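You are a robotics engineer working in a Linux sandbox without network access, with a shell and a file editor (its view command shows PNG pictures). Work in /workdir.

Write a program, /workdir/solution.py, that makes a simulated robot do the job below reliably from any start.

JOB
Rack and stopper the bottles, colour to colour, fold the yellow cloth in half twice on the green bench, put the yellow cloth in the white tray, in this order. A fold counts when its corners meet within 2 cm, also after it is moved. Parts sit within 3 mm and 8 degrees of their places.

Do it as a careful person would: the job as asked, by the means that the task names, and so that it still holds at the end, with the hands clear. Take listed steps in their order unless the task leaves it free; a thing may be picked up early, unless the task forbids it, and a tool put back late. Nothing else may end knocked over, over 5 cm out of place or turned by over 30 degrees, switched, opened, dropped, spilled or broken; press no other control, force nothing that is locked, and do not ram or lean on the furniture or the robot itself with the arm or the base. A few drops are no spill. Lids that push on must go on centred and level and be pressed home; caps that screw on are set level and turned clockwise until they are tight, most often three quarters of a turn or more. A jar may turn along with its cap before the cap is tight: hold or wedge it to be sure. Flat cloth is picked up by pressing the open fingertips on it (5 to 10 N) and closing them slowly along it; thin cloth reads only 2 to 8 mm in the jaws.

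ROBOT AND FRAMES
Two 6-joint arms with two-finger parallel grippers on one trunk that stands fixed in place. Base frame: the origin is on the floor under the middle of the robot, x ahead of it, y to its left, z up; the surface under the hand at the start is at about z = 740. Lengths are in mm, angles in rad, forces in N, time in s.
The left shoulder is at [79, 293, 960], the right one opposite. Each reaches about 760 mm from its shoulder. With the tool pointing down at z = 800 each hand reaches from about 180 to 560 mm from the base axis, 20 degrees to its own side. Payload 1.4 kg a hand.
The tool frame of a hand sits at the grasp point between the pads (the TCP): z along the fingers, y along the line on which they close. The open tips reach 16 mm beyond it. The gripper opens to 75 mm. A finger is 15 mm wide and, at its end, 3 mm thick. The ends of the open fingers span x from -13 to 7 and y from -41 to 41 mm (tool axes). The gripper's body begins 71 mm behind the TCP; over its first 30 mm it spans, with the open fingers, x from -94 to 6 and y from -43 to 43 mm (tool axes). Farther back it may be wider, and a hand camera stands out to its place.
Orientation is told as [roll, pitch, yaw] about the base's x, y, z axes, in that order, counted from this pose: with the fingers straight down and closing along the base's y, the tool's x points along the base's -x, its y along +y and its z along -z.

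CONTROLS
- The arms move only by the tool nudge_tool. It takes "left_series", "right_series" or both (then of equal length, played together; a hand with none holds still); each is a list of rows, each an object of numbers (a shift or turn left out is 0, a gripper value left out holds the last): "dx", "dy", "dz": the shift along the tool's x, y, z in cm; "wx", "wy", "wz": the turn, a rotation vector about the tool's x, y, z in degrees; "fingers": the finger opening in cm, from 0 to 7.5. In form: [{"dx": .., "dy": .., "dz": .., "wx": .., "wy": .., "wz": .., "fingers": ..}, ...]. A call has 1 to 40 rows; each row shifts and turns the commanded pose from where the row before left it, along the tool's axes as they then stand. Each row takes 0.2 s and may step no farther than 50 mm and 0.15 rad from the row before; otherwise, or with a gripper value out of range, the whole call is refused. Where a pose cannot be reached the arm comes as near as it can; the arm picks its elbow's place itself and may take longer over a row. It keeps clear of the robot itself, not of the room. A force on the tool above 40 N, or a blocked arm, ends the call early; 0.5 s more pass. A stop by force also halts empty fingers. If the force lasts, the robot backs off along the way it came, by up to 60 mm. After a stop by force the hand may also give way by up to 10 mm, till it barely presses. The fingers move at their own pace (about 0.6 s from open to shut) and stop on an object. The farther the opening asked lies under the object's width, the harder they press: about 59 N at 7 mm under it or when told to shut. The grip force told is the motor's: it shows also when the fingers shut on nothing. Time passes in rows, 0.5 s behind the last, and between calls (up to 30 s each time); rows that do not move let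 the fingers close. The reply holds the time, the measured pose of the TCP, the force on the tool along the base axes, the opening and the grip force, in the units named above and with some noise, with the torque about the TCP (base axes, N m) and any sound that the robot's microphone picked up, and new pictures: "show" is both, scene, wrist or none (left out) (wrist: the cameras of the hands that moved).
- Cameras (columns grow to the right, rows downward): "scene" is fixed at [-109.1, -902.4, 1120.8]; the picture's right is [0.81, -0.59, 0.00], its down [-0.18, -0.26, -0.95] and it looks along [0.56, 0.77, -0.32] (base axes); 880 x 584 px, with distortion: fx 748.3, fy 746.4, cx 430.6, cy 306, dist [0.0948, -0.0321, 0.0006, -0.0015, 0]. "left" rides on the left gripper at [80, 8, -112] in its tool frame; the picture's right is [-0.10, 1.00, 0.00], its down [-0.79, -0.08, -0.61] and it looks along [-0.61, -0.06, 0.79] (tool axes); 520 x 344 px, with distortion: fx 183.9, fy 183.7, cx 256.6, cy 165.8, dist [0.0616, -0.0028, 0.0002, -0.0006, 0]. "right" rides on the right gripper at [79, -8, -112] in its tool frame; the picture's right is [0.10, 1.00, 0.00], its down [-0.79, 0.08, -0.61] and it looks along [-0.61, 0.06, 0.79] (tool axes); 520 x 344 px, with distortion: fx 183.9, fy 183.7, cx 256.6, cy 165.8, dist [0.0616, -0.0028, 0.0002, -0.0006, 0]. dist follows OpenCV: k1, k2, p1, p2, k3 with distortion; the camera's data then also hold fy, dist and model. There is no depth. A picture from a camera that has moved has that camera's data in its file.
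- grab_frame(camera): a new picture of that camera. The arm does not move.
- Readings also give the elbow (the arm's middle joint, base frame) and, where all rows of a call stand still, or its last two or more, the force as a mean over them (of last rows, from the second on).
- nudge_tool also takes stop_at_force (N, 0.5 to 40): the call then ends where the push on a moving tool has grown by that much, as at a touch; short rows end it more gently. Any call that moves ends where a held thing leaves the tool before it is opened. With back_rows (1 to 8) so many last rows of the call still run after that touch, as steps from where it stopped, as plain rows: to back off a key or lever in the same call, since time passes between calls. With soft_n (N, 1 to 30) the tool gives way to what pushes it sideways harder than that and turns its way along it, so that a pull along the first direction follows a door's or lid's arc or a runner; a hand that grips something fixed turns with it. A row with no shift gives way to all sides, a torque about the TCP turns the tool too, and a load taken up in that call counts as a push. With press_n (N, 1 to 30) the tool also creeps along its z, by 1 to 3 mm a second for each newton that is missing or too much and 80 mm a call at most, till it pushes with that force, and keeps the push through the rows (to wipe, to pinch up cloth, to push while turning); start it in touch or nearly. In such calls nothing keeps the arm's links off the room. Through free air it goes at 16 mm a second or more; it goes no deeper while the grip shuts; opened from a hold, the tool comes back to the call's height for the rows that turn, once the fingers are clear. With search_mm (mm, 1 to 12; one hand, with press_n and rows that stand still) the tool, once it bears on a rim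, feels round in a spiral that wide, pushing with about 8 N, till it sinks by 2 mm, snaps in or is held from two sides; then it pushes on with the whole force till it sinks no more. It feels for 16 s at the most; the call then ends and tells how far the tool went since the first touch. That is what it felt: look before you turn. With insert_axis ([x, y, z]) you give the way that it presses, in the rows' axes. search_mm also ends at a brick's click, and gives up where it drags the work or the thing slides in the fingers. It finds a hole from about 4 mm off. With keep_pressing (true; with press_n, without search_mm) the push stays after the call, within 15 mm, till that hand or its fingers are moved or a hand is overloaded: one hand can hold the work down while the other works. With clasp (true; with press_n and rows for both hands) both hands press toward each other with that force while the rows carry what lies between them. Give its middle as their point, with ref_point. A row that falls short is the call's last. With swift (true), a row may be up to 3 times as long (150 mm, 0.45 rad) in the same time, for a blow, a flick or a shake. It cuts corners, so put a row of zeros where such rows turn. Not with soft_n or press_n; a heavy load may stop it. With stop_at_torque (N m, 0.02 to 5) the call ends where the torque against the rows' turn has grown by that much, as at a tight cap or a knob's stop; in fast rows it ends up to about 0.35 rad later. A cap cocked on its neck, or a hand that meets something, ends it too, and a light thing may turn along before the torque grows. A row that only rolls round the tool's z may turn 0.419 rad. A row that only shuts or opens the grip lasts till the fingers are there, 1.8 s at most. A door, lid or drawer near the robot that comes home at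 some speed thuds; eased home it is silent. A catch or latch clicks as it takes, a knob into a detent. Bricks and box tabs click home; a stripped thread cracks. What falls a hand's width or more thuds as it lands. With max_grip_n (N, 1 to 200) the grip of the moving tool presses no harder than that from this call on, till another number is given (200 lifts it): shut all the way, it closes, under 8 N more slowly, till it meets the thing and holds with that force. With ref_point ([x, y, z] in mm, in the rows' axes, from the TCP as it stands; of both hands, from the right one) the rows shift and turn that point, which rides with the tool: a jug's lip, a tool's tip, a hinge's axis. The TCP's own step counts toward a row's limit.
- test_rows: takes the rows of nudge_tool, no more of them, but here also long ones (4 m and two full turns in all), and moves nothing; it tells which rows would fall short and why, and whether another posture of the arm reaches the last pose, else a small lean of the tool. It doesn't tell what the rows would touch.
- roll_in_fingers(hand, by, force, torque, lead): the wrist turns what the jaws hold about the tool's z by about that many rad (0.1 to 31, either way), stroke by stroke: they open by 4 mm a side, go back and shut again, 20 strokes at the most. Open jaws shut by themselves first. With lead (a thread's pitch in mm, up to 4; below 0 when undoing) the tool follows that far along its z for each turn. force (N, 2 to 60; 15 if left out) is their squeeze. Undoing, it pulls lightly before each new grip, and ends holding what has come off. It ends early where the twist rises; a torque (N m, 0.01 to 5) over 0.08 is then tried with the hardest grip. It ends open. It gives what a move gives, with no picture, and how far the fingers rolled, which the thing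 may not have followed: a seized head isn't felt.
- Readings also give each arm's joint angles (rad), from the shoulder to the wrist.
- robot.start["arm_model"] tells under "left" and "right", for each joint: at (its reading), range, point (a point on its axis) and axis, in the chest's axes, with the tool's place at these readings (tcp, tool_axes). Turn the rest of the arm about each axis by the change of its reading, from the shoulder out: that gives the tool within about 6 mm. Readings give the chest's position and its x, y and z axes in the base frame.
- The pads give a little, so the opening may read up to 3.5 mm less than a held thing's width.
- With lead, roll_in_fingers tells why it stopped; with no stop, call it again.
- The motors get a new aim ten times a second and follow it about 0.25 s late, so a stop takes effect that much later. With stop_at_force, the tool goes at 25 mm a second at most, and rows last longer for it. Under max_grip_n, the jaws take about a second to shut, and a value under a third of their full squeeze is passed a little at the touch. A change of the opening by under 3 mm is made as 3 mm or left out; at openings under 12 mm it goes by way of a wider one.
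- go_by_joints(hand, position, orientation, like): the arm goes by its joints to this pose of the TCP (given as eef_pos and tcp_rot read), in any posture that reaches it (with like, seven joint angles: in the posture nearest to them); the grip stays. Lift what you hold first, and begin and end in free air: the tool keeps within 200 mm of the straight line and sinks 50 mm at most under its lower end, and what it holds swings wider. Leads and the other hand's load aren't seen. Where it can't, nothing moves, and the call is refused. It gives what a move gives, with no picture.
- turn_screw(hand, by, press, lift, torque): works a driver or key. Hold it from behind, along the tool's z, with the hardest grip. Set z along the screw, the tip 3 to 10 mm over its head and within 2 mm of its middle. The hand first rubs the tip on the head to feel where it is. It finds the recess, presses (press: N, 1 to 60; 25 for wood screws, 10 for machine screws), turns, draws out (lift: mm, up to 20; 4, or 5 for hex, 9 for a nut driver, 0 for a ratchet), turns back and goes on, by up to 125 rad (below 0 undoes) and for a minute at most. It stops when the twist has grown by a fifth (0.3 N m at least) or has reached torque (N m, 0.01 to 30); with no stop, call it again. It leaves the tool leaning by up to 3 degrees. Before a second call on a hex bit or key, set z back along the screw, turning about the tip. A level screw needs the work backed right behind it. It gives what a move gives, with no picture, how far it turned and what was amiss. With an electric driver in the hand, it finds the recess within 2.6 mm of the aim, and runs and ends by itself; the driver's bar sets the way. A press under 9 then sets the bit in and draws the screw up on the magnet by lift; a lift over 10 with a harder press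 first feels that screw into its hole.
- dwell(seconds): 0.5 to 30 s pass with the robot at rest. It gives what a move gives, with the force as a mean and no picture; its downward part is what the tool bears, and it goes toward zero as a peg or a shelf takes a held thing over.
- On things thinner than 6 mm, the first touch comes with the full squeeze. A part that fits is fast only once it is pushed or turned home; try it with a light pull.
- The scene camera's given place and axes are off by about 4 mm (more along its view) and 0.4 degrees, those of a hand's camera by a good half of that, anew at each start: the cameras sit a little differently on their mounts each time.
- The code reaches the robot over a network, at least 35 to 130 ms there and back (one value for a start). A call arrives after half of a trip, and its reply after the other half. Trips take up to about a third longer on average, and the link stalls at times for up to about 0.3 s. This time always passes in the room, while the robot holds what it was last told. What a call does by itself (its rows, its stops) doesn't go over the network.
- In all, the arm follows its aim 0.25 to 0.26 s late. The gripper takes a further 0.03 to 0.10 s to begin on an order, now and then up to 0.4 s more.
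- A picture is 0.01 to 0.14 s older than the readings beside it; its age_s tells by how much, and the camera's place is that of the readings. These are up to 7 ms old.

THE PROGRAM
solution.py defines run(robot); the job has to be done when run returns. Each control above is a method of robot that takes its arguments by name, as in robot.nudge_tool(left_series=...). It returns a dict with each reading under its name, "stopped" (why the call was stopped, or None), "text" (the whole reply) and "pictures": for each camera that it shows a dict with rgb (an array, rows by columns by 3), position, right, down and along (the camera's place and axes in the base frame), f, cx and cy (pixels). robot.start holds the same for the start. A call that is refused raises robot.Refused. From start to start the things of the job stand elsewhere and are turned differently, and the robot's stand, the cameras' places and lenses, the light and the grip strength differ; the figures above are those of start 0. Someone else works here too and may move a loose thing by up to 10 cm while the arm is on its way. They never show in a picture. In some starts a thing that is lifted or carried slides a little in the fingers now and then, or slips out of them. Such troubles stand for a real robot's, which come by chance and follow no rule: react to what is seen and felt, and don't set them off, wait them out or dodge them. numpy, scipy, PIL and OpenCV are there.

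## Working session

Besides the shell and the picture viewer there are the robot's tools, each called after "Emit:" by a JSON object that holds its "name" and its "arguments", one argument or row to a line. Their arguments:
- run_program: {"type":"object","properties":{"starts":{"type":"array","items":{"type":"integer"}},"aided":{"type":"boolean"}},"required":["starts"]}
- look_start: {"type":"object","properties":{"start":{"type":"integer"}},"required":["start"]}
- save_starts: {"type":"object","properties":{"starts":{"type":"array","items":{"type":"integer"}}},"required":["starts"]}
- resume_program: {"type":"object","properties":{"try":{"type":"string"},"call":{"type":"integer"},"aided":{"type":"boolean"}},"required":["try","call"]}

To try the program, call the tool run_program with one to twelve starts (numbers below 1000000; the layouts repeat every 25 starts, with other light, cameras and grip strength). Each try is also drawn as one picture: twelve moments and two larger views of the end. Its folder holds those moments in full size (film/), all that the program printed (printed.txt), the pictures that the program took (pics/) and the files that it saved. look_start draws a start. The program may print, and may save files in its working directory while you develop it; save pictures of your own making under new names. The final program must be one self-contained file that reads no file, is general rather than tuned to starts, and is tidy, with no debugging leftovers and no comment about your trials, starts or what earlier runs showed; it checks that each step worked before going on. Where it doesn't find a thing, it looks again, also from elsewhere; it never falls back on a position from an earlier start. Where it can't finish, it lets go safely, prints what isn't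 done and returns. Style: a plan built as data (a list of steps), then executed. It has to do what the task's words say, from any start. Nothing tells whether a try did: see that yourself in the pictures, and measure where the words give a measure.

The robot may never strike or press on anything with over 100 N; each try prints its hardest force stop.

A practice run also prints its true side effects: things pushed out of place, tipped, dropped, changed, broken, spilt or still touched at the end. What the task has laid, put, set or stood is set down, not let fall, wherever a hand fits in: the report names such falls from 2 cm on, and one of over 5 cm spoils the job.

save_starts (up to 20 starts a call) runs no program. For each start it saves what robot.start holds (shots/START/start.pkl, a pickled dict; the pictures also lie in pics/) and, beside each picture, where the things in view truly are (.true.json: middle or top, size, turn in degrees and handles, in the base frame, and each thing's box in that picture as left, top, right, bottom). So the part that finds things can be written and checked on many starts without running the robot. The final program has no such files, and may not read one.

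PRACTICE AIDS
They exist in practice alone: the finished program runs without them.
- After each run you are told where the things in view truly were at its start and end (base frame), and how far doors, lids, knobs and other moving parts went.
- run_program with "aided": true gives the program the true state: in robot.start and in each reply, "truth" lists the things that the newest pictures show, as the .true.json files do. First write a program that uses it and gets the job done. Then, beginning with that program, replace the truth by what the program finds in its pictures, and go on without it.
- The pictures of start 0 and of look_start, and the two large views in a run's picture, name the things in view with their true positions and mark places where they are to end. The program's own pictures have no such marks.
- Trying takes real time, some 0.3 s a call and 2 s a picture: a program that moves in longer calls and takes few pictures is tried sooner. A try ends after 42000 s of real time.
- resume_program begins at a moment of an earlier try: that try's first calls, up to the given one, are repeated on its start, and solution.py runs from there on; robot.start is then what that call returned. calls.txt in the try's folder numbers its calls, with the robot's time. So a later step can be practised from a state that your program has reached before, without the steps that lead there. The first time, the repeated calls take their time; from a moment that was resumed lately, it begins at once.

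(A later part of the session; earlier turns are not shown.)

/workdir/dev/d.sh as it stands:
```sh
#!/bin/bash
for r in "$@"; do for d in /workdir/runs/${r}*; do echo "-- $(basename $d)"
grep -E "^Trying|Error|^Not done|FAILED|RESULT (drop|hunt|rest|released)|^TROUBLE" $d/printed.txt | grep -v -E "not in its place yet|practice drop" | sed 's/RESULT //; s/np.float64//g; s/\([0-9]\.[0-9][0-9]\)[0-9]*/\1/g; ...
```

Emit:
{"name": "run_program", "arguments": {
  "starts": [300,301,302,303,304,305,306,307,308,309,310,311],
  "aided": true
}}

```text
start 300: the program ran to its end; ended at 220 s after 101 calls; force stops 0; side effects: none; picture: runs/136_start300/film.png
truly, at the start (base frame, mm): bottle rack middle [440.0, 160.0, 753.0], turned -90.0 degrees; red density bottle middle [638.0, 95.0, 783.0], turned -90.0 degrees; red stopper middle [569.0, 167.0, 765.0], turned -90.0 degrees; blue density bottle middle [639.0, 239.0, 783.0], turned -90.0 degrees; blue stopper middle [568.0, 95.0, 765.0], turned -90.0 degrees; black density bottle middle [639.0, 167.0, 783.0], turned -90.0 degrees; black stopper middle [569.0, 239.0, 765.0], turned -90.0 degrees; yellow cloth middle [514.0, -160.0, 741.0], its own corners [[367.0, -326.0, 741.0], [664.0, -329.0, 742.0], [662.0, 10.0, 741.0], [364.0, 6.0, 746.0]], 100% lying open; green bench top [520.0, -160.0, 740.0], turned -90.0 degrees; cloth tray top [510.0, -490.0, 744.0], turned -90.0 degrees; white tray middle [510.0, -490.0, 752.0], turned -90.0 degrees; density bottle leaflet middle [785.0, -198.0, 873.0], turned -95.0 degrees
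truly, at the end (base frame, mm): bottle rack middle [440.0, 160.0, 753.0], turned -90.0 degrees; red density bottle middle [638.0, 95.0, 783.0], turned -90.0 degrees; red stopper middle [569.0, 167.0, 765.0], turned -90.0 degrees; blue density bottle middle [639.0, 239.0, 783.0], turned -90.0 degrees; blue stopper middle [568.0, 95.0, 765.0], turned -90.0 degrees; black density bottle middle [445.0, 89.0, 789.0], turned -175.0 degrees; black stopper middle [569.0, 239.0, 765.0], turned -90.0 degrees; yellow cloth middle [514.0, -160.0, 741.0], its own corners [[367.0, -326.0, 741.0], [664.0, -329.0, 742.0], [662.0, 10.0, 741.0], [364.0, 6.0, 746.0]], 100% lying open; green bench top [520.0, -160.0, 740.0], turned -90.0 degrees; cloth tray top [510.0, -490.0, 744.0], turned -90.0 degrees; bottle tray middle [609.0, 167.0, 748.0], turned -90.0 degrees; white tray middle [510.0, -490.0, 752.0], turned -90.0 degrees; density bottle leaflet middle [785.0, -198.0, 873.0], turned -95.0 degrees

start 301: the program ran to its end; ended at 224 s after 107 calls; force stops 0; side effects: none; picture: runs/136_start301/film.png
truly, at the start (base frame, mm): bottle rack middle [440.0, 310.0, 753.0], turned -90.0 degrees; red density bottle middle [626.0, 237.0, 783.0], turned -90.0 degrees; red stopper middle [556.0, 309.0, 765.0], turned -90.0 degrees; blue density bottle middle [626.0, 381.0, 783.0], turned -90.0 degrees; blue stopper middle [556.0, 237.0, 765.0], turned -90.0 degrees; black density bottle middle [626.0, 309.0, 783.0], turned -90.0 degrees; black stopper middle [556.0, 381.0, 765.0], turned -90.0 degrees; yellow cloth middle [514.0, -10.0, 741.0], its own corners [[367.0, -176.0, 741.0], [664.0, -179.0, 742.0], [662.0, 160.0, 741.0], [364.0, 156.0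, 746.0]], 100% lying open; green bench top [520.0, -10.0, 740.0], turned -90.0 degrees; cloth tray top [510.0, -340.0, 744.0], turned -90.0 degrees; bottle tray middle [596.0, 309.0, 748.0], turned -90.0 degrees; white tray middle [510.0, -340.0, 752.0], turned -90.0 degrees
truly, at the end (base frame, mm): bottle rack middle [440.0, 310.0, 753.0], turned -90.0 degrees; red density bottle middle [626.0, 237.0, 783.0], turned -90.0 degrees; red stopper middle [556.0, 309.0, 765.0], turned -90.0 degrees; blue density bottle middle [446.0, 309.0, 789.0], turned 30.0 degrees; blue stopper middle [556.0, 237.0, 765.0], turned -90.0 degrees; black density bottle middle [626.0, 309.0, 783.0], turned -90.0 degrees; black stopper middle [556.0, 381.0, 765.0], turned -90.0 degrees; yellow cloth middle [514.0, -10.0, 741.0], its own corners [[367.0, -176.0, 741.0], [664.0, -179.0, 742.0], [662.0, 160.0, 741.0], [364.0, 156.0, 746.0]], 100% lying open; green bench top [520.0, -10.0, 740.0], turned -90.0 degrees; cloth tray top [510.0, -340.0, 744.0], turned -90.0 degrees; bottle tray middle [596.0, 309.0, 748.0], turned -90.0 degrees; white tray middle [510.0, -340.0, 752.0], turned -90.0 degrees

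start 302: the program ran to its end; ended at 367 s after 169 calls; force stops 0; side effects: none; picture: runs/136_start302/film.png
truly, at the start (base frame, mm): bottle rack middle [440.0, 260.0, 753.0], turned -90.0 degrees; red density bottle middle [637.0, 177.0, 783.0], turned -90.0 degrees; red stopper middle [568.0, 249.0, 765.0], turned -90.0 degrees; blue density bottle middle [638.0, 321.0, 783.0], turned -90.0 degrees; blue stopper middle [567.0, 177.0, 765.0], turned -90.0 degrees; black density bottle middle [638.0, 249.0, 783.0], turned -90.0 degrees; black stopper middle [568.0, 321.0, 765.0], turned -90.0 degrees; yellow cloth middle [514.0, -60.0, 741.0], its own corners [[367.0, -226.0, 741.0], [664.0, -229.0, 742.0], [662.0, 110.0, 741.0], [364.0, 106.0, 746.0]], 100% lying open; green bench top [520.0, -60.0, 740.0], turned -90.0 degrees; cloth tray top [510.0, -390.0, 744.0], turned -90.0 degrees
truly, at the end (base frame, mm): bottle rack middle [440.0, 260.0, 753.0], turned -90.0 degrees; red density bottle middle [637.0, 177.0, 783.0], turned -90.0 degrees; red stopper middle [568.0, 249.0, 765.0], turned -90.0 degrees; blue density bottle middle [638.0, 321.0, 783.0], turned -90.0 degrees; blue stopper middle [567.0, 177.0, 765.0], turned -90.0 degrees; black density bottle middle [444.0, 188.0, 789.0], turned -102.0 degrees; black stopper middle [444.0, 188.0, 835.0], turned 58.0 degrees; yellow cloth middle [514.0, -60.0, 741.0], its own corners [[367.0, -226.0, 741.0], [664.0, -229.0, 742.0], [662.0, 110.0, 741.0], [364.0, 106.0, 746.0]], 100% lying open; green bench top [520.0, -60.0, 740.0], turned -90.0 degrees; cloth tray top [510.0, -390.0, 744.0], turned -90.0 degrees; bottle tray middle [608.0, 248.0, 748.0], turned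 -90.0 degrees; white tray middle [510.0, -390.0, 752.0], turned -90.0 degrees

start 303: the program ran to its end; ended at 318 s after 137 calls; force stops 0; side effects: none; picture: runs/136_start303/film.png
truly, at the start (base frame, mm): bottle rack middle [440.0, 210.0, 753.0], turned -90.0 degrees; red density bottle middle [641.0, 131.0, 783.0], turned -86.0 degrees; red stopper middle [566.0, 198.0, 765.0], turned -86.0 degrees; blue density bottle middle [631.0, 275.0, 783.0], turned -86.0 degrees; blue stopper middle [571.0, 126.0, 765.0], turned -86.0 degrees; black density bottle middle [636.0, 203.0, 783.0], turned -86.0 degrees; black stopper middle [561.0, 270.0, 765.0], turned -86.0 degrees; yellow cloth middle [514.0, -110.0, 741.0], its own corners [[367.0, -276.0, 741.0], [664.0, -279.0, 742.0], [662.0, 60.0, 741.0], [364.0, 56.0, 746.0]], 100% lying open; green bench top [520.0, -110.0, 740.0], turned -90.0 degrees; cloth tray top [510.0, -440.0, 744.0], turned -90.0 degrees
truly, at the end (base frame, mm): bottle rack middle [440.0, 210.0, 753.0], turned -90.0 degrees; red density bottle middle [446.0, 282.0, 789.0], turned -36.0 degrees; red stopper middle [566.0, 198.0, 765.0], turned -86.0 degrees; blue density bottle middle [631.0, 275.0, 783.0], turned -86.0 degrees; blue stopper middle [571.0, 126.0, 765.0], turned -86.0 degrees; black density bottle middle [636.0, 203.0, 783.0], turned -86.0 degrees; black stopper middle [561.0, 270.0, 765.0], turned -86.0 degrees; yellow cloth middle [514.0, -110.0, 741.0], its own corners [[367.0, -276.0, 741.0], [664.0, -279.0, 742.0], [662.0, 60.0, 741.0], [364.0, 56.0, 746.0]], 100% lying open; green bench top [520.0, -110.0, 740.0], turned -90.0 degrees; cloth tray top [510.0, -440.0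, 744.0], turned -90.0 degrees; bottle tray middle [606.0, 201.0, 748.0], turned -86.0 degrees; white tray middle [510.0, -440.0, 752.0], turned -90.0 degrees

start 304: the program ran to its end; ended at 1377 s after 388 calls; force stops 0; side effects: none; picture: runs/136_start304/film.png
truly, at the start (base frame, mm): bottle rack middle [440.0, 260.0, 753.0], turned -90.0 degrees; red density bottle middle [624.0, 176.0, 783.0], turned -89.0 degrees; red stopper middle [553.0, 247.0, 765.0], turned -89.0 degrees; blue density bottle middle [622.0, 320.0, 783.0], turned -89.0 degrees; blue stopper middle [554.0, 175.0, 765.0], turned -89.0 degrees; black density bottle middle [623.0, 248.0, 783.0], turned -89.0 degrees; black stopper middle [552.0, 319.0, 765.0], turned -89.0 degrees; yellow cloth middle [514.0, -60.0, 741.0], its own corners [[367.0, -226.0, 741.0], [664.0, -229.0, 742.0], [662.0, 110.0, 741.0], [364.0, 106.0, 746.0]], 100% lying open; green bench top [520.0, -60.0, 740.0], turned -90.0 degrees; cloth tray top [510.0, -390.0, 744.0], turned -90.0 degrees; bottle tray middle [593.0, 247.0, 748.0], turned -89.0 degrees
truly, at the end (base frame, mm): bottle rack middle [435.0, 261.0, 753.0], turned -91.0 degrees; red density bottle middle [617.0, 163.0, 783.0], turned -89.0 degrees; red stopper middle [557.0, 238.0, 765.0], turned -99.0 degrees; blue density bottle middle [623.0, 313.0, 783.0], turned -91.0 degrees; blue stopper middle [543.0, 168.0, 765.0], turned -105.0 degrees; black density bottle middle [439.0, 188.0, 789.0], turned -56.0 degrees; black stopper middle [508.0, 220.0, 748.0], turned 166.0 degrees; yellow cloth middle [514.0, -60.0, 741.0], its own corners [[367.0, -226.0, 741.0], [664.0, -229.0, 742.0], [662.0,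 104.0, 741.0], [364.0, 106.0, 746.0]], 100% lying open; green bench top [520.0, -60.0, 740.0], turned -90.0 degrees; cloth tray top [510.0, -390.0, 744.0], turned -90.0 degrees; bottle tray middle [595.0, 232.0, 748.0], turned -100.0 degrees; white tray middle [510.0, -390.0, 752.0], turned -90.0 degrees; density bottle leaflet middle [788.0, -33.0, 873.0], turned -89.0 degrees

start 305: the program ran to its end; ended at 626 s after 282 calls; force stops 0; side effects: none; picture: runs/136_start305/film.png
truly, at the start (base frame, mm): bottle rack middle [440.0, 360.0, 753.0], turned -90.0 degrees; red density bottle middle [620.0, 288.0, 783.0], turned -90.0 degrees; red stopper middle [550.0, 360.0, 765.0], turned -90.0 degrees; blue density bottle middle [620.0, 432.0, 783.0], turned -90.0 degrees; blue stopper middle [550.0, 288.0, 765.0], turned -90.0 degrees; black density bottle middle [620.0, 360.0, 783.0], turned -90.0 degrees; black stopper middle [550.0, 432.0, 765.0], turned -90.0 degrees; yellow cloth middle [514.0, 40.0, 741.0], its own corners [[367.0, -126.0, 741.0], [664.0, -129.0, 742.0], [662.0, 210.0, 741.0], [364.0, 206.0, 746.0]], 100% lying open; green bench top [520.0, 40.0, 740.0], turned -90.0 degrees; cloth tray top [510.0, -290.0, 744.0], turned -90.0 degrees; white tray middle [510.0, -290.0, 752.0], turned -90.0 degrees
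truly, at the end (base frame, mm): bottle rack middle [440.0, 360.0, 753.0], turned -90.0 degrees; red density bottle middle [620.0, 290.0, 783.0], turned -91.0 degrees; red stopper middle [550.0, 364.0, 765.0], turned -90.0 degrees; blue density bottle middle [620.0, 433.0, 783.0], turned -91.0 degrees; blue stopper middle [550.0, 293.0, 765.0], turned -96.0 degrees; black density bottle middle [444.0, 288.0, 789.0], turned -132.0 degrees; black stopper middle [443.0, 288.0, 835.0], turned 95.0 degrees; yellow cloth middle [514.0, 40.0, 741.0], its own corners [[367.0, -126.0, 741.0], [664.0, -129.0, 742.0], [662.0, 210.0, 741.0], [364.0, 206.0, 746.0]], 100% lying open; green bench top [520.0, 40.0, 740.0], turned -90.0 degrees; cloth tray top [510.0, -290.0, 744.0], turned -90.0 degrees; bottle tray middle [590.0, 364.0, 748.0], turned -91.0 degrees; white tray middle [510.0, -290.0, 752.0], turned -90.0 degrees

start 306: the program ran to its end; ended at 345 s after 113 calls; force stops 0; side effects: none; picture: runs/136_start306/film.png
truly, at the start (base frame, mm): bottle rack middle [440.0, 310.0, 753.0], turned -90.0 degrees; red density bottle middle [626.0, 231.0, 783.0], turned -89.0 degrees; red stopper middle [555.0, 303.0, 765.0], turned -89.0 degrees; blue density bottle middle [624.0, 375.0, 783.0], turned -89.0 degrees; blue stopper middle [556.0, 231.0, 765.0], turned -89.0 degrees; black density bottle middle [625.0, 303.0, 783.0], turned -89.0 degrees; black stopper middle [554.0, 375.0, 765.0], turned -89.0 degrees; yellow cloth middle [514.0, -10.0, 741.0], its own corners [[367.0, -176.0, 741.0], [664.0, -179.0, 742.0], [662.0, 160.0, 741.0], [364.0, 156.0, 746.0]], 100% lying open; green bench top [520.0, -10.0, 740.0], turned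 -90.0 degrees; cloth tray top [510.0, -340.0, 744.0], turned -90.0 degrees; bottle tray middle [595.0, 303.0, 748.0], turned -89.0 degrees; white tray middle [510.0, -340.0, 752.0], turned -90.0 degrees
truly, at the end (base frame, mm): bottle rack middle [440.0, 310.0, 753.0], turned -90.0 degrees; red density bottle middle [626.0, 231.0, 783.0], turned -89.0 degrees; red stopper middle [555.0, 303.0, 765.0], turned -89.0 degrees; blue density bottle middle [624.0, 375.0, 783.0], turned -89.0 degrees; blue stopper middle [556.0, 231.0, 765.0], turned -89.0 degrees; black density bottle middle [444.0, 238.0, 789.0], turned -44.0 degrees; black stopper middle [554.0, 375.0, 765.0], turned -89.0 degrees; yellow cloth middle [514.0, -10.0, 741.0], its own corners [[367.0, -176.0, 741.0], [664.0, -179.0, 742.0], [662.0, 160.0, 741.0], [364.0, 156.0, 746.0]], 100% lying open; green bench top [520.0, -10.0, 740.0], turned -90.0 degrees; cloth tray top [510.0, -340.0, 744.0], turned -90.0 degrees; bottle tray middle [595.0, 303.0, 748.0], turned -89.0 degrees; white tray middle [510.0, -340.0, 752.0], turned -90.0 degrees; density bottle leaflet middle [794.0, 33.0, 873.0], turned -89.0 degrees

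start 307: the program ran to its end; ended at 349 s after 108 calls; force stops 0; side effects: none; picture: runs/136_start307/film.png
truly, at the start (base frame, mm): bottle rack middle [440.0, 360.0, 753.0], turned -90.0 degrees; red density bottle middle [622.0, 281.0, 783.0], turned -92.0 degrees; red stopper middle [554.0, 355.0, 765.0], turned -92.0 degrees; blue density bottle middle [626.0, 425.0, 783.0], turned -92.0 degrees; blue stopper middle [552.0, 284.0, 765.0], turned -92.0 degrees; black density bottle middle [624.0, 353.0, 783.0], turned -92.0 degrees; black stopper middle [556.0, 427.0, 765.0], turned -92.0 degrees; yellow cloth middle [514.0, 40.0, 741.0], its own corners [[367.0, -126.0, 741.0], [664.0, -129.0, 742.0], [662.0, 210.0, 741.0], [364.0, 206.0, 746.0]], 100% lying open; green bench top [520.0, 40.0, 740.0], turned -90.0 degrees; cloth tray top [510.0, -290.0, 744.0], turned -90.0 degrees; white tray middle [510.0, -290.0, 752.0], turned -90.0 degrees
truly, at the end (base frame, mm): bottle rack middle [440.0, 360.0, 753.0], turned -90.0 degrees; red density bottle middle [622.0, 281.0, 783.0], turned -92.0 degrees; red stopper middle [554.0, 355.0, 765.0], turned -92.0 degrees; blue density bottle middle [626.0, 425.0, 783.0], turned -92.0 degrees; blue stopper middle [552.0, 284.0, 765.0], turned -92.0 degrees; black density bottle middle [446.0, 287.0, 789.0], turned -180.0 degrees; black stopper middle [556.0, 427.0, 765.0], turned -92.0 degrees; yellow cloth middle [514.0, 40.0, 741.0], its own corners [[367.0, -126.0, 741.0], [664.0, -129.0, 742.0], [662.0, 210.0, 741.0], [364.0, 206.0, 746.0]], 100% lying open; green bench top [520.0, 40.0, 740.0], turned -90.0 degrees; cloth tray top [510.0, -290.0, 744.0], turned -90.0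 degrees; bottle tray middle [594.0, 354.0, 748.0], turned -92.0 degrees; white tray middle [510.0, -290.0, 752.0], turned -90.0 degrees; density bottle leaflet middle [801.0, 39.0, 873.0], turned -90.0 degrees

start 308: the program ran to its end; ended at 166 s after 80 calls; force stops 0; side effects: none; picture: runs/136_start308/film.png
truly, at the start (base frame, mm): bottle rack middle [440.0, 210.0, 753.0], turned -90.0 degrees; red density bottle middle [632.0, 119.0, 783.0], turned -90.0 degrees; red stopper middle [562.0, 191.0, 765.0], turned -90.0 degrees; blue density bottle middle [631.0, 263.0, 783.0], turned -90.0 degrees; blue stopper middle [562.0, 119.0, 765.0], turned -90.0 degrees; black density bottle middle [632.0, 191.0, 783.0], turned -90.0 degrees; black stopper middle [561.0, 263.0, 765.0], turned -90.0 degrees; yellow cloth middle [514.0, -110.0, 741.0], its own corners [[367.0, -276.0, 741.0], [664.0, -279.0, 742.0], [662.0, 60.0, 741.0], [364.0, 56.0, 746.0]], 100% lying open; green bench top [520.0, -110.0, 740.0], turned -90.0 degrees; cloth tray top [510.0, -440.0, 744.0], turned -90.0 degrees; white tray middle [510.0, -440.0, 752.0], turned -90.0 degrees
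truly, at the end (base frame, mm): bottle rack middle [440.0, 210.0, 753.0], turned -90.0 degrees; red density bottle middle [632.0, 119.0, 783.0], turned -90.0 degrees; red stopper middle [561.0, 191.0, 765.0], turned -90.0 degrees; blue density bottle middle [444.0, 211.0, 789.0], turned -45.0 degrees; blue stopper middle [562.0, 119.0, 765.0], turned -90.0 degrees; black density bottle middle [631.0, 191.0, 783.0], turned -90.0 degrees; black stopper middle [561.0, 265.0, 765.0], turned -89.0 degrees; yellow cloth middle [514.0, -110.0, 741.0], its own corners [[367.0, -276.0, 741.0], [664.0, -279.0, 742.0], [662.0, 60.0, 741.0], [364.0, 56.0, 746.0]], 100% lying open; green bench top [520.0, -110.0, 740.0], turned -90.0 degrees; cloth tray top [510.0, -440.0, 744.0], turned -90.0 degrees; bottle tray middle [601.0, 191.0, 748.0], turned -90.0 degrees; white tray middle [510.0, -440.0, 752.0], turned -90.0 degrees

start 309: the program ran to its end; ended at 223 s after 107 calls; force stops 0; side effects: none; picture: runs/136_start309/film.png
truly, at the start (base frame, mm): bottle rack middle [440.0, 310.0, 753.0], turned -90.0 degrees; red density bottle middle [639.0, 221.0, 783.0], turned -87.0 degrees; red stopper middle [565.0, 289.0, 765.0], turned -87.0 degrees; blue density bottle middle [631.0, 365.0, 783.0], turned -87.0 degrees; blue stopper middle [569.0, 217.0, 765.0], turned -87.0 degrees; black density bottle middle [635.0, 293.0, 783.0], turned -87.0 degrees; black stopper middle [561.0, 361.0, 765.0], turned -87.0 degrees; yellow cloth middle [514.0, -10.0, 741.0], its own corners [[367.0, -176.0, 741.0], [664.0, -179.0, 742.0], [662.0, 160.0, 741.0], [364.0, 156.0, 746.0]], 100% lying open; green bench top [520.0, -10.0, 740.0], turned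 -90.0 degrees; cloth tray top [510.0, -340.0, 744.0], turned -90.0 degrees; white tray middle [510.0, -340.0, 752.0], turned -90.0 degrees
truly, at the end (base frame, mm): bottle rack middle [440.0, 310.0, 753.0], turned -90.0 degrees; red density bottle middle [446.0, 383.0, 789.0], turned -87.0 degrees; red stopper middle [566.0, 289.0, 765.0], turned -87.0 degrees; blue density bottle middle [631.0, 365.0, 783.0], turned -87.0 degrees; blue stopper middle [570.0, 217.0, 765.0], turned -87.0 degrees; black density bottle middle [635.0, 293.0, 783.0], turned -87.0 degrees; black stopper middle [562.0, 361.0, 765.0], turned -87.0 degrees; yellow cloth middle [514.0, -10.0, 741.0], its own corners [[367.0, -176.0, 741.0], [664.0, -179.0, 742.0], [662.0, 160.0, 741.0], [364.0, 156.0, 746.0]], 100% lying open; green bench top [520.0, -10.0, 740.0], turned -90.0 degrees; cloth tray top [510.0, -340.0, 744.0], turned -90.0 degrees; bottle tray middle [606.0, 291.0, 748.0], turned -87.0 degrees; white tray middle [510.0, -340.0, 752.0], turned -90.0 degrees

start 310: the program ran to its end; ended at 320 s after 98 calls; force stops 0; side effects: none; picture: runs/136_start310/film.png
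truly, at the start (base frame, mm): bottle rack middle [440.0, 260.0, 753.0], turned -90.0 degrees; red density bottle middle [639.0, 187.0, 783.0], turned -89.0 degrees; red stopper middle [567.0, 257.0, 765.0], turned -89.0 degrees; blue density bottle middle [635.0, 331.0, 783.0], turned -89.0 degrees; blue stopper middle [569.0, 185.0, 765.0], turned -89.0 degrees; black density bottle middle [637.0, 259.0, 783.0], turned -89.0 degrees; black stopper middle [565.0, 329.0, 765.0], turned -89.0 degrees; yellow cloth middle [514.0, -60.0, 741.0], its own corners [[367.0, -226.0, 741.0], [664.0, -229.0, 742.0], [662.0, 110.0, 741.0], [364.0, 106.0, 746.0]], 100% lying open; green bench top [520.0, -60.0, 740.0], turned -90.0 degrees; cloth tray top [510.0, -390.0, 744.0], turned -90.0 degrees
truly, at the end (base frame, mm): bottle rack middle [440.0, 260.0, 753.0], turned -90.0 degrees; red density bottle middle [639.0, 187.0, 783.0], turned -89.0 degrees; red stopper middle [567.0, 257.0, 765.0], turned -59.0 degrees; blue density bottle middle [635.0, 331.0, 783.0], turned -89.0 degrees; blue stopper middle [569.0, 186.0, 765.0], turned -89.0 degrees; black density bottle middle [444.0, 189.0, 789.0], turned -50.0 degrees; black stopper middle [565.0, 330.0, 765.0], turned -89.0 degrees; yellow cloth middle [514.0, -60.0, 741.0], its own corners [[367.0, -226.0, 741.0], [664.0, -229.0, 742.0], [662.0, 110.0, 741.0], [364.0, 106.0, 746.0]], 100% lying open; green bench top [520.0, -60.0, 740.0], turned -90.0 degrees; cloth tray top [510.0, -390.0, 744.0], turned -90.0 degrees; bottle tray middle [607.0, 259.0, 748.0], turned -89.0 degrees; white tray middle [510.0, -390.0, 752.0], turned -90.0 degrees; density bottle leaflet middle [798.0, -44.0, 873.0], turned -90.0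 degrees

start 311: the program ran to its end; ended at 339 s after 104 calls; force stops 0; side effects: none; picture: runs/136_start311/film.png
truly, at the start (base frame, mm): bottle rack middle [440.0, 260.0, 753.0], turned -90.0 degrees; red density bottle middle [630.0, 167.0, 783.0], turned -89.0 degrees; red stopper middle [559.0, 238.0, 765.0], turned -89.0 degrees; blue density bottle middle [627.0, 311.0, 783.0], turned -89.0 degrees; blue stopper middle [560.0, 166.0, 765.0], turned -89.0 degrees; black density bottle middle [629.0, 239.0, 783.0], turned -89.0 degrees; black stopper middle [557.0, 310.0, 765.0], turned -89.0 degrees; yellow cloth middle [514.0, -60.0, 741.0], its own corners [[367.0, -226.0, 741.0], [664.0, -229.0, 742.0], [662.0, 110.0, 741.0], [364.0, 106.0, 746.0]], 100% lying open; green bench top [520.0, -60.0, 740.0], turned -90.0 degrees; cloth tray top [510.0, -390.0, 744.0], turned -90.0 degrees
truly, at the end (base frame, mm): bottle rack middle [440.0, 260.0, 753.0], turned -90.0 degrees; red density bottle middle [630.0, 167.0, 783.0], turned -89.0 degrees; red stopper middle [559.0, 238.0, 765.0], turned -89.0 degrees; blue density bottle middle [627.0, 311.0, 783.0], turned -89.0 degrees; blue stopper middle [560.0, 166.0, 765.0], turned -89.0 degrees; black density bottle middle [445.0, 187.0, 789.0], turned -55.0 degrees; black stopper middle [557.0, 310.0, 765.0], turned -89.0 degrees; yellow cloth middle [514.0, -60.0, 741.0], its own corners [[367.0, -226.0, 741.0], [664.0, -229.0, 742.0], [662.0, 110.0, 741.0], [364.0, 106.0, 746.0]], 100% lying open; green bench top [520.0, -60.0, 740.0], turned -90.0 degrees; cloth tray top [510.0, -390.0, 744.0], turned -90.0 degrees; bottle tray middle [599.0, 238.0, 748.0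], turned -89.0 degrees; white tray middle [510.0, -390.0, 752.0], turned -90.0 degrees; density bottle leaflet middle [798.0, -60.0, 873.0], turned -91.0 degrees
```

```bash
cd /workdir/dev; N=8 ./d.sh 136
```

```text
-- 136_start300
drop {'black bottle': 0.90}
hunt black bottle seed [504. 108.] score 0.12 tilt 0 dir 0 mid [482. 84. 790.] ([428.0, 82.0, 790.0], 54)
hunt black bottle seed [449. 59.] score 0.71 tilt 51 dir -162 mid [427. 80. 792.] ([428.0, 82.0, 790.0], 54)
rest slant -26 lean 0 dir 174 at [345. 161. 740.]
released black bottle True [ 0. 0.4 10. ] TRUE [ 0. -1. 16.] tilt 0
-- 136_start301
drop {'blue bottle': 0.94}
hunt blue bottle seed [445. 309.] score 0.42 tilt 17 dir 150 mid [436. 313. 795.] ([435.0, 314.0, 794.0], 24)
hunt blue bottle seed [551. 288.] score 0.08 tilt 90 dir 151 mid [558. 267. 759.] ([435.0, 314.0, 794.0], 24)
rest slant -10 lean 5 dir 142 at [347. 308. 742.]
released blue bottle True [ 1.1 -0.3 10. ] TRUE [-1. 1. 16.] tilt 0
-- 136_start302
drop {'black stopper': 0.56}
released black bottle True [ 0.3 -0.4 10. ] TRUE [ 0. 0. 16.] tilt 0
hunt black stopper seed [506. 202.] score 0.66 tilt 90 dir -101 mid [512. 198. 746.] ([507.0, 199.0, 748.0], 91)
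hunt black stopper seed [507. 199.] score 0.65 tilt 90 dir -101 mid [512. 198. 746.] ([507.0, 199.0, 748.0], 91)
rest slant -106 lean 90 dir -117 at [355. 278. 748.]
hunt black stopper seed [343. 257.] score 0.66 tilt 90 dir -120 mid [343. 256. 747.] ([342.0, 263.0, 748.0], 91)
hunt black stopper seed [338. 258.] score 0.66 tilt 90 dir -120 mid [343. 257. 746.] ([342.0, 263.0, 748.0], 91)
rest slant -46 lean 2 dir 172 at [347. 267. 740.]
-- 136_start303
drop {'red bottle': 0.71}
hunt red bottle seed [515. 275.] score 0.85 tilt 60 dir 6 mid [529. 277. 777.] ([526.0, 276.0, 778.0], 58)
hunt red bottle seed [513. 271.] score 0.85 tilt 62 dir 6 mid [529. 276. 777.] ([526.0, 276.0, 778.0], 58)
rest slant 61 lean 90 dir 83 at [341. 182. 762.]
hunt red bottle seed [344. 205.] score 0.83 tilt 93 dir 82 mid [345. 217. 764.] ([346.0, 217.0, 763.0], 90)
hunt red bottle seed [339. 204.] score 0.83 tilt 93 dir 82 mid [345. 217. 764.] ([346.0, 217.0, 763.0], 90)
rest slant -50 lean 3 dir 109 at [347. 215. 741.]
released red bottle True [ 1.3 -0.2 10. ] TRUE [-1. 0. 16.] tilt 0
-- 136_start304
drop {'black stopper': 0.64}
released black bottle True [-0. -0.8 10. ] TRUE [ 1. 1. 16.] tilt 0
hunt black stopper seed [503. 223.] score 0.65 tilt 90 dir 78 mid [511. 221. 746.] ([508.0, 220.0, 748.0], 91)
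hunt black stopper seed [506. 222.] score 0.65 tilt 90 dir 78 mid [510. 222. 747.] ([508.0, 220.0, 748.0], 91)
Trying to stopper the black bottle: the fingers read 18 mm on the black stopper.
hunt black stopper seed [508. 218.] score 0.55 tilt 90 dir 80 mid [504. 224. 744.] ([502.0, 221.0, 748.0], 91)
hunt black stopper seed [503. 223.] score 0.56 tilt 90 dir 80 mid [504. 223. 744.] ([502.0, 221.0, 748.0], 91)
hunt black stopper seed [501. 223.] score 0.53 tilt 90 dir 78 mid [504. 224. 746.] ([502.0, 221.0, 748.0], 91)
-- 136_start305
drop {'black stopper': 0.15}
Trying to rack the black bottle: the left arm cannot reach [612. 375. 794.].
Trying to rack the black bottle: cannot find the black bottle.
hunt black bottle seed [484. 317.] score 0.35 tilt 90 dir 26 mid [474. 298. 757.] ([635.0, 356.0, 783.0], 0)
hunt black bottle seed [604. 357.] score 0.59 tilt 0 dir 0 mid [634. 365. 782.] ([635.0, 356.0, 783.0], 0)
hunt black bottle seed [606. 352.] score 0.60 tilt 3 dir 30 mid [635. 367. 781.] ([635.0, 356.0, 783.0], 0)
hunt black bottle seed [609. 361.] score 0.63 tilt 2 dir 180 mid [635. 366. 780.] ([635.0, 356.0, 783.0], 0)
released black bottle True [ 0.1 0.3 10. ] TRUE [ 1. 0. 16.] tilt 0
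-- 136_start306
drop {'black bottle': 0.68}
hunt black bottle seed [481. 244.] score 0.57 tilt 4 dir 27 mid [503. 242. 787.] ([500.0, 242.0, 789.0], 1)
hunt black bottle seed [483. 243.] score 0.58 tilt 4 dir 27 mid [503. 243. 787.] ([500.0, 242.0, 789.0], 1)
hunt black bottle seed [486. 283.] score 0.25 tilt 40 dir -34 mid [505. 248. 779.] ([500.0, 242.0, 789.0], 1)
hunt black bottle seed [487. 258.] score 0.54 tilt 7 dir 12 mid [503. 243. 787.] ([500.0, 242.0, 789.0], 1)
hunt black bottle seed [497. 210.] score 0.47 tilt 20 dir 39 mid [503. 243. 786.] ([500.0, 242.0, 789.0], 1)
hunt black bottle seed [484. 238.] score 0.58 tilt 0 dir 0 mid [501. 243. 789.] ([500.0, 242.0, 789.0], 1)
hunt black bottle seed [488. 322.] score 0.20 tilt 97 dir 150 mid [468. 305. 793.] ([500.0, 242.0, 789.0], 1)
-- 136_start307
drop {'black bottle': 0.42}
hunt black bottle seed [519. 314.] score 0.59 tilt 7 dir 28 mid [547. 326. 782.] ([544.0, 325.0, 783.0], 0)
hunt black bottle seed [522. 321.] score 0.59 tilt 5 dir 20 mid [547. 326. 782.] ([544.0, 325.0, 783.0], 0)
hunt black bottle seed [487. 296.] score 0.33 tilt 92 dir 10 mid [472. 292. 757.] ([544.0, 325.0, 783.0], 0)
hunt black bottle seed [520. 320.] score 0.61 tilt 10 dir -31 mid [547. 325. 783.] ([544.0, 325.0, 783.0], 0)
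hunt black bottle seed [488. 348.] score 0.27 tilt 34 dir -12 mid [526. 330. 800.] ([544.0, 325.0, 783.0], 0)
hunt black bottle seed [519. 332.] score 0.55 tilt 6 dir 24 mid [547. 325. 782.] ([544.0, 325.0, 783.0], 0)
hunt black bottle seed [490. 260.] score 0.31 tilt 90 dir -26 mid [472. 275. 757.] ([544.0, 325.0, 783.0], 0)
-- 136_start308
drop {'blue bottle': 0.21}
hunt blue bottle seed [528. 234.] score 0.67 tilt 5 dir 0 mid [557. 231. 781.] ([553.0, 232.0, 783.0], 0)
hunt blue bottle seed [533. 236.] score 0.67 tilt 3 dir 0 mid [557. 231. 781.] ([553.0, 232.0, 783.0], 0)
released blue bottle True [-0.3 0.4 10. ] TRUE [ 1. -1. 16.] tilt 0
-- 136_start309
drop {'red bottle': 0.59}
hunt red bottle seed [516. 325.] score 0.75 tilt 79 dir -154 mid [493. 313. 772.] ([491.0, 314.0, 774.0], 69)
hunt red bottle seed [513. 323.] score 0.74 tilt 79 dir -154 mid [494. 313. 772.] ([491.0, 314.0, 774.0], 69)
rest slant -54 lean 6 dir -100 at [347. 308. 742.]
released red bottle True [ 1.1 0.6 10. ] TRUE [-1. -1. 16.] tilt 0
-- 136_start310
drop {'black bottle': 0.24}
hunt black bottle seed [566. 223.] score 0.43 tilt 7 dir -48 mid [595. 232. 782.] ([592.0, 235.0, 783.0], 0)
hunt black bottle seed [570. 225.] score 0.43 tilt 7 dir -45 mid [595. 232. 782.] ([592.0, 235.0, 783.0], 0)
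hunt black bottle seed [502. 205.] score 0.12 tilt 49 dir -54 mid [480. 173. 777.] ([592.0, 235.0, 783.0], 0)
hunt black bottle seed [566. 229.] score 0.47 tilt 6 dir -60 mid [593. 233. 784.] ([592.0, 235.0, 783.0], 0)
hunt black bottle seed [502. 249.] score 0.11 tilt 90 dir -33 mid [537. 215. 792.] ([592.0, 235.0, 783.0], 0)
hunt black bottle seed [566. 231.] score 0.40 tilt 4 dir -49 mid [594. 232. 783.] ([592.0, 235.0, 783.0], 0)
hunt black bottle seed [501. 318.] score 0.09 tilt 90 dir -61 mid [537. 292. 788.] ([592.0, 235.0, 783.0], 0)
-- 136_start311
drop {'black bottle': 0.89}
hunt black bottle seed [485. 205.] score 0.57 tilt 7 dir 0 mid [466. 189. 806.] ([465.0, 189.0, 805.0], 0)
hunt black bottle seed [482. 201.] score 0.57 tilt 7 dir 0 mid [466. 189. 806.] ([465.0, 189.0, 805.0], 0)
hunt black bottle seed [493. 247.] score 0.14 tilt 90 dir 125 mid [458. 235. 757.] ([465.0, 189.0, 805.0], 0)
hunt black bottle seed [485. 202.] score 0.49 tilt 7 dir 0 mid [466. 188. 805.] ([465.0, 189.0, 805.0], 0)
hunt black bottle seed [490. 286.] score 0.10 tilt 90 dir 28 mid [522. 300. 797.] ([465.0, 189.0, 805.0], 0)
hunt black bottle seed [484. 201.] score 0.49 tilt 7 dir -14 mid [465. 189. 807.] ([465.0, 189.0, 805.0], 0)
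hunt black bottle seed [490. 320.] score 0.08 tilt 90 dir -51 mid [528. 301. 777.] ([465.0, 189.0, 805.0], 0)
```

```bash
cd /workdir/runs/136_start305; grep -n -m1 "cannot reach" printed.txt; head -75 printed.txt | cut -c1-200 | tail -60
```

```text
39:Trying to rack the black bottle: the left arm cannot reach [612. 375. 794.].
RESULT drop {'black stopper': 0.15568246629154786}
===== rack the black bottle
#10 21s move<get_over:1304<take:1324 L[598.4 378.5 878.4] t20 w67.0 F[-12.  -2.  -2.] 
#11 22s look_both<look:1079<get_over:1305 L[598.5 378.4 878.6] t20 w67.0 F[-9. -1. -2.] 
   seen ...XXXXX..  corr [-2.9  0.6 -3.6] [-0.2  0.2 -0.2] 
#12 24s move<get_over:1311<take:1324 L[622.2 362.9 836.6] t20 w67.0 F[-13.  -2.  -2.] 
#13 25s look_both<look:1079<get_over:1312 L[621.1 362.6 835.8] t20 w67.0 F[-10.  -1.  -1.] 
   seen ...XXXXX..  corr [-5.1  0.6 -0.5] [-0.  -0.   0.5] 
#14 28s move<land:1065<home_in:1277 L[617.2 363.  775.6] t19 w67.0 F[-3. -0.  1.] 
#15 29s steady<land:1067<home_in:1277 L[617.2 363.5 775.9] t19 w67.0 F[-3. -1. -0.] 
#16 30s look_both<look:1079<home_in:1278 L[617.2 363.5 776. ] t19 w67.0 F[-3. -0.  1.] 
   seen ....XXXX..  corr [ 1.5 -0.3  1. ] [ 0.1 -0.   0.1] 
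#17 33s move<land:1065<home_in:1277 L[624.  362.5 784.5] t20 w67.0 F[ 9.  1. -1.] 
#18 34s steady<land:1067<home_in:1277 L[622.5 363.4 784.5] t19 w67.0 F[-12.  -2.   1.] 
#19 35s look_both<look:1079<home_in:1278 L[623.3 363.2 784.9] t20 w67.0 F[6. 1. 0.] 
   seen ...XXXXX..  corr [-3.6  0.4 -0.9] [0.  0.  0.3] 
#20 38s move<land:1065<home_in:1277 L[621.6 363.2 779.1] t19 w67.0 F[ 9.  2. -1.] 
#21 38s steady<land:1067<home_in:1277 L[619.2 363.4 779.1] t19 w67.0 F[-5. -1. -1.] 
#22 39s look_both<look:1079<home_in:1278 L[622.5 363.8 782.8] t20 w67.0 F[-7. -0.  0.] 
   seen ...XXXXX..  corr [-4.3  2.9  0.4] [-0.  -0.1  1.1] 
#23 42s grip<take:1338<fit:1460 L[619.  366.8 780.9] t20 w44.0 F[11.  1.  3.] 
#24 43s look_both<look:1079<take:1345 L[619.  366.8 780.9] t20 w44.0 F[11.  2.  3.] foot[621.2 365.  743.7] 
   seen ...XX.XX..  corr [-6.8  7.9 -0.4] [-0.  -0.   3.3] load True [ 9.   0.5 35.6] ax [0.1 0.2]
Trying to rack the black bottle: the left arm cannot reach [612. 375. 794.].
Trying to rack the black bottle: the black bottle is not in its place yet.
#25 48s move<rise:1111<get_over:1303 L[595.5 371.  874.9] t24 w44.0 F[12.  2.  1.] foot[601.6 369.5 838.7] 
#26 53s move<get_over:1304<take:1324 L[602.3 349.4 882.7] t30 w67.0 F[-5.  1. -1.] foot[608.3 357.7 847.5] heard: thud
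#27 54s look_both<look:1079<get_over:1305 L[602.3 349.3 882.7] t30 w67.0 F[-6.  1. -1.] foot[608.3 357.6 847.5] 
   seen ....X.X.X.  corr [14.3 -1.8  1.9] [ 0.1 -0.8 -1.2] load False [ 9.   0.5 35.6] ax [-7.5 -8.4]
#28 55s move<rise:1111<look_from:1140 L[619.1 347.7 910.7] t31 w67.0 F[-9.  1. -2.] foot[626.  356.  875.7] 
#29 59s move<look_from:1141<survey:1151 L[400.8 259.7 925.1] t22 w67.0 F[ 3. -1. -0.] foot[405.8 259.8 888.8] 
#30 60s look_both<look:1079<look_from:1142 L[400.8 259.6 925. ] t22 w67.0 F[3. 0. 1.] foot[405.8 259.6 888.7] 
   seen XXX.X.XXX.  corr [-3.9  1.4 -1.9] [ 0.1  0.3 -0.2] load False [ 9.   0.5 35.6] ax [-2.  -0.1]
#31 62s move<look_from:1141<survey:1151 L[460.3 199.4 924.2] t22 w67.0 F[-6.  3. -2.] foot[465.5 198.6 887.9] 
#32 62s look_both<look:1079<look_from:1142 L[460.8 199.1 923.9] t22 w67.0 F[-3.  1. -1.] foot[466.  198.3 887.5] 
   seen ..XXX.XXX.  corr [0.7 0.7 1.4] [-0.2 -0.  -0.3] load False [ 9.   0.5 35.6] ax [-2.7  0.6]
#33 65s move<look_from:1141<survey:1151 L[458.6 340.9 925.2] t22 w67.0 F[-4. -2. -2.] foot[463.5 342.  888.9] 
#34 66s look_both<look:1079<look_from:1142 L[458.7 340.9 925.3] t22 w67.0 F[-4. -0. -0.] foot[463.6 342.  888.9] 
   seen XXX.X.XXX.  corr [ 0.1 -3.8  0.3] [-0.1  0.1 -0.4] load False [ 9.   0.5 35.6] ax [-2.2 -0.6]
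#35 68s move<look_from:1141<survey:1151 L[387.9 399.4 926.8] t22 w67.0 F[ 5. -0.  1.] foot[392.6 401.2 890.4] 
#36 69s look_both<look:1079<look_from:1142 L[387.8 399.5 926.7] t22 w67.0 F[2. 0. 1.] foot[392.5 401.3 890.3] 
   seen XXXX..XX..  corr [-0.4 -0.3 -0.3] [ 0.1  0.2 -0.1] load False [ 9.   0.5 35.6] ax [-2.  -0.7]
#37 72s move<look_from:1141<survey:1151 L[390.  120.1 922.6] t22 w67.0 F[-4.  4. -2.] foot[394.7 118.1 886.2] 
#38 73s look_both<look:1079<look_from:1142 L[389.9 119.9 922.6] t22 w67.0 F[-2.  2. -2.] foot[394.6 117.9 886.2] 
   seen ..XX..XX..  corr [-1.2  4.4 -0.1] [ 0.2 -0.   0.3] load False [ 9.   0.5 35.6] ax [-2.3  0.8]
#39 75s move<look_from:1141<survey:1151 L[471.2 125.8 925.1] t22 w67.0 F[-7.  3. -2.] foot[476.1 124.1 888.7] 
#40 76s look_both<look:1079<look_from:1142 L[471.5 125.6 925.1] t22 w67.0 F[-4.  2. -1.] foot[476.5 123.9 888.8] 
   seen ...X...X..  corr [ 2.1 -2.6  0.3] [-0.3 -0.2 -0.4] load False [ 9.   0.5 35.6] ax [-2.7  1.3]
#41 78s move<look_from:1141<survey:1151 L[310.6 200.2 923.9] t22 w67.0 F[ 3. -3.  2.] foot[315.4 198.9 887.5] 
#42 79s look_both<look:1079<look_from:1142 L[310.6 200.1 923.8] t22 w67.0 F[ 4. -3.  1.] foot[315.3 198.9 887.4] 
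   seen XX.XX.XXX.  corr [-1.1  1.6 -1. ] [0.  0.1 0.1] load False [ 9.   0.5 35.6] ax [-1.9  0.5]
#43 83s move<look_from:1141<survey:1151 L[432.2  29.2 925.4] t22 w67.0 F[-5.  3. -1.] foot[436.7  26.3 889.1] 
#44 84s look_both<look:1079<look_from:1142 L[432.2  29.2 925.6] t22 w67.0 F[-3.  4. -1.] foot[436.7  26.3 889.3] 
   seen ..........  corr [-0.4 -0.5  0.6] [ 0.1 -0.   0.2] load False [ 9.   0.5 35.6] ax [-2.3  1.6]
#45 88s move<look_from:1141<survey:1151 L[309.3 390.5 923.6] t22 w67.0 F[-3. -3. -2.] foot[313.7 392.7 887.3] 
#46 89s look_both<look:1079<look_from:1142 L[309.3 390.6 923.7] t22 w67.0 F[-2. -1. -1.] foot[313.6 392.8 887.4] 
   seen .XXX...X..  corr [-0.  -1.3  0.6] [ 0.   0.  -0.2] load False [ 9.   0.5 35.6] ax [-1.9 -1. ]
#47 91s move<look_from:1141<survey:1151 L[407.2 260.3 926.5] t23 w67.0 F[-5.  1. -2.] foot[413.  260.3 890.2] 
#48 92s look_both<look:1079<look_from:1142 L[407.1 260.3 926.5] t23 w67.0 F[-2.  1. -2.] foot[413.  260.3 890.3] 
   seen XXX.X.XXX.  corr [ 0.1  2.4 -0.3] [ 0.1 -0.1  0.3] load False [ 9.   0.5 35.6] ax [-3.7 -0.2]
```

```bash
cd /workdir/dev; N=40 W=170 ./d.sh 136_start304 | grep -v "^hunt"; grep -n "fingers read 18" -B14 ../runs/136_start304/printed.txt | cut -c1-220 | head -40
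```

```text
-- 136_start304
drop {'black stopper': 0.64}
released black bottle True [-0. -0.8 10. ] TRUE [ 1. 1. 16.] tilt 0
Trying to stopper the black bottle: the fingers read 18 mm on the black stopper.
Trying to stopper the black bottle: something is in the hand's way.
Trying to stopper the black bottle: something is in the hand's way.
142-#95 192s steady<land:1067<home_in:1277 L[507.4 216.3 768. ] t20 w32.4 F[ 4. -1. -0.] 
143-#96 192s look_both<look:1079<home_in:1278 L[507.2 216.6 767.6] t20 w32.4 F[ 0. -0. -0.] 
144-   seen XXXX.X.XX.  corr [-0.2  0.2  0. ] [ 0. -0. -0.] 
145-#97 196s move<land:1065<home_in:1277 L[509.  218.7 761. ] t20 w32.4 F[0. 1. 4.] 
146-#98 197s steady<land:1067<home_in:1277 L[509.3 219.8 761.6] t20 w32.4 F[-0. -1. -0.] 
147-#99 197s look_both<look:1079<home_in:1278 L[509.4 219.8 761.6] t20 w32.4 F[0. 0. 0.] 
148-   seen .XXX.X.XX.  corr [-0.  -0.6 -0.3] [ 0.  -0.1 -0.1] 
149-#100 204s grip<take:1338<stand_up:1525 L[509.1 219.  761.4] t20 w18.3 F[ 1. -0.  1.] 
150-   MOVED red density bottle [624.0, 176.0, 783.0] [617.0, 165.0, 783.0] -89.0 0
151-   MOVED red stopper [553.0, 246.0, 765.0] [557.0, 240.0, 765.0] -101.0 8
152-   MOVED blue density bottle [622.0, 320.0, 783.0] [623.0, 314.0, 783.0] -91.0 0
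153-   MOVED blue stopper [554.0, 174.0, 765.0] [542.0, 170.0, 765.0] -105.0 0
154-   MOVED bottle tray [593.0, 247.0, 748.0] [594.0, 233.0, 748.0] -100.0 0
155-   CLOTH [[367, -226, 741], [664, -229, 742], [662, 106, 741], [364, 106, 746]] 
156:Trying to stopper the black bottle: the fingers read 18 mm on the black stopper.
```

```bash
cd /workdir/dev; cat sh.py; head -16 ../runs/136_start305/printed.txt | cut -c1-200; cat dbg.py | head -40
```

```text
from dbg import *
import argparse
p=argparse.ArgumentParser(); p.add_argument('calls',type=int,nargs='+'); p.add_argument('-r'); p.add_argument('-z',type=float,default=1.25); p.add_argument('-c',type=int,default=2); p.add_argument('-k',type=int,nargs=4)
a=p.parse_args(); show(glob.glob('/workdir/runs/%s*'%a.r)[0] if a.r else lastrun(),a.calls,a.c,a.z,a.k)
#1 3s move_both<park:1053<find_parts:1208 L[307.1 312.  940. ] t15 w75.1 F[5. 1. 2.] R[ 309.  -314.4  939. ] t15 w75.1 F[3. 0. 1.] 
   CLOTH [[367, -126, 741], [664, -129, 742], [662, 210, 741], [364, 206, 746]] {'centre': [514.0, 40.0, 741.0], 'corners': [[662.0, 210.0, 741.0], [364.0, 206.0, 746.0], [367.0, -126.0, 741.0], [664.
#2 5s move<look_from:1141<survey:1151 L[401.  262.2 923.5] t22 w75.1 F[-4.  1. -0.] 
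   CLOTH [[367, -126, 741], [664, -129, 742], [662, 210, 741], [364, 206, 746]] 
#3 6s look_both<look:1079<look_from:1142 L[401.  262.2 923.6] t22 w75.1 F[-3.  1. -0.] 
   seen XX.X..XX..  corr [ 2.7  2.3 -3.1] [-0.7  5.6 -0.1] 
#4 9s move<look_from:1141<survey:1151 L[459.4 199.6 926.4] t22 w75.1 F[-5.  2. -1.] 
#5 10s look_both<look:1079<look_from:1142 L[459.5 199.5 926.5] t22 w75.1 F[-4.  1. -1.] 
   seen ...XX.XX..  corr [-1.   1.7  2.2] [ 0.2 -0.1 -1. ] 
#6 13s move<look_from:1141<survey:1151 L[459.7 340.  923.1] t22 w75.1 F[-5. -0. -1.] 
#7 13s look_both<look:1079<look_from:1142 L[459.8 340.1 923.2] t22 w75.1 F[-3.  0. -1.] 
   seen XXXXXXXXX.  corr [-1.3 -0.4 -2.3] [ 0.   0.2 -0.2] 
#8 16s move<look_from:1141<survey:1151 L[389.9 400.9 924.3] t22 w75.1 F[ 3. -0.  0.] 
#9 17s look_both<look:1079<look_from:1142 L[389.9 400.9 924.2] t22 w75.1 F[4. 0. 0.] 
   seen XXXXXXXXX.  corr [-0.4  0.8 -0.2] [ 0.2  0.1 -0.1] 
RESULT drop {'black stopper': 0.15568246629154786}
import sys,pickle,glob,os,time,json
sys.path.insert(0,'/workdir/dev')
for f in sorted(glob.glob('/workdir/dev/m[0-9]_*.py')): exec(compile(open(f).read(),f,'exec'))
np.set_printoptions(suppress=True,linewidth=200,precision=2)
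def overlay(world,view,Z=2,extra=()):
    I=cv2.resize(np.clip(view.rgb,0,255).astype(np.uint8),None,fx=Z,fy=Z,interpolation=cv2.INTER_CUBIC)
    px=lambda q:tuple(np.clip((q+.5)*Z-.5,-9999,9999).round().astype(int))
    cs,_=cv2.findContours(cv2.resize(view.hidden,None,fx=Z,fy=Z,interpolation=cv2.INTER_NEAREST),cv2.RETR_LIST,cv2.CHAIN_APPROX_NONE); cv2.drawContours(I,cs,-1,(0,200,200),1)
    for t in world.things.values():
        if t.known and not t.held:
            P,_=world.outline(view,t)
            for q in view.project(P): cv2.circle(I,px(q),1,(0,255,0) if t.seen else (255,0,255),-1)
    for a in world.arms.values():
        if a.load:
            P,_=world.outline(view,a.load.thing,a.pose@a.load.frame)
            for q in view.project(P): cv2.circle(I,px(q),1,(255,255,0),-1)
    for c in world.corners:
        if c.known: cv2.circle(I,px(view.project(c.foot)),4,(255,0,0) if c.seen else (255,0,255),1)
    for P in extra:
        for q in view.project(P): cv2.circle(I,px(q),2,(255,0,0),-1)
    return I
def sheet(ims,cols,name='/workdir/pics/a.png'):
    h=max(i.shape[0] for i in ims); w=max(i.shape[1] for i in ims); rows=(len(ims)+cols-1)//cols
    S=np.zeros((h*rows,w*cols,3),np.uint8)
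    for k,i in enumerate(ims): S[k//cols*h:k//cols*h+i.shape[0],k%cols*w:k%cols*w+i.shape[1]]=i
    cv2.imwrite(name,S[...,::-1])
def truthmap(tr):
    T={t['name']:t for t in tr}; out={}
    for i,c in enumerate(['black','blue','red']):
        if 'bottle rack' in T: out[c+' ring']=np.array(T['bottle rack']['centre'][:2])+[5,(i-1)*72]
        if c+' density bottle' in T: out[c+' bottle']=np.array(T[c+' density bottle']['centre'][:2])
        if c+' stopper' in T: out[c+' stopper']=np.array(T[c+' stopper']['centre'][:2])
    if 'cloth tray' in T: out['white tray']=np.array(T['cloth tray']['top'][:2])
    return out
def lastrun(): return sorted(glob.glob('/workdir/runs/*'))[-1]
def make_world(arms,s):
    global colour_gains
    if 'pictures' in s: return World(arms,s['pictures'])
    f=colour_gains; colour_gains=np.array; W=World(arms,s.get('gains',dict(left=[1,1,1],right=[1,1,1]))); colour_gains=f; return W
def restore(L,e):
```

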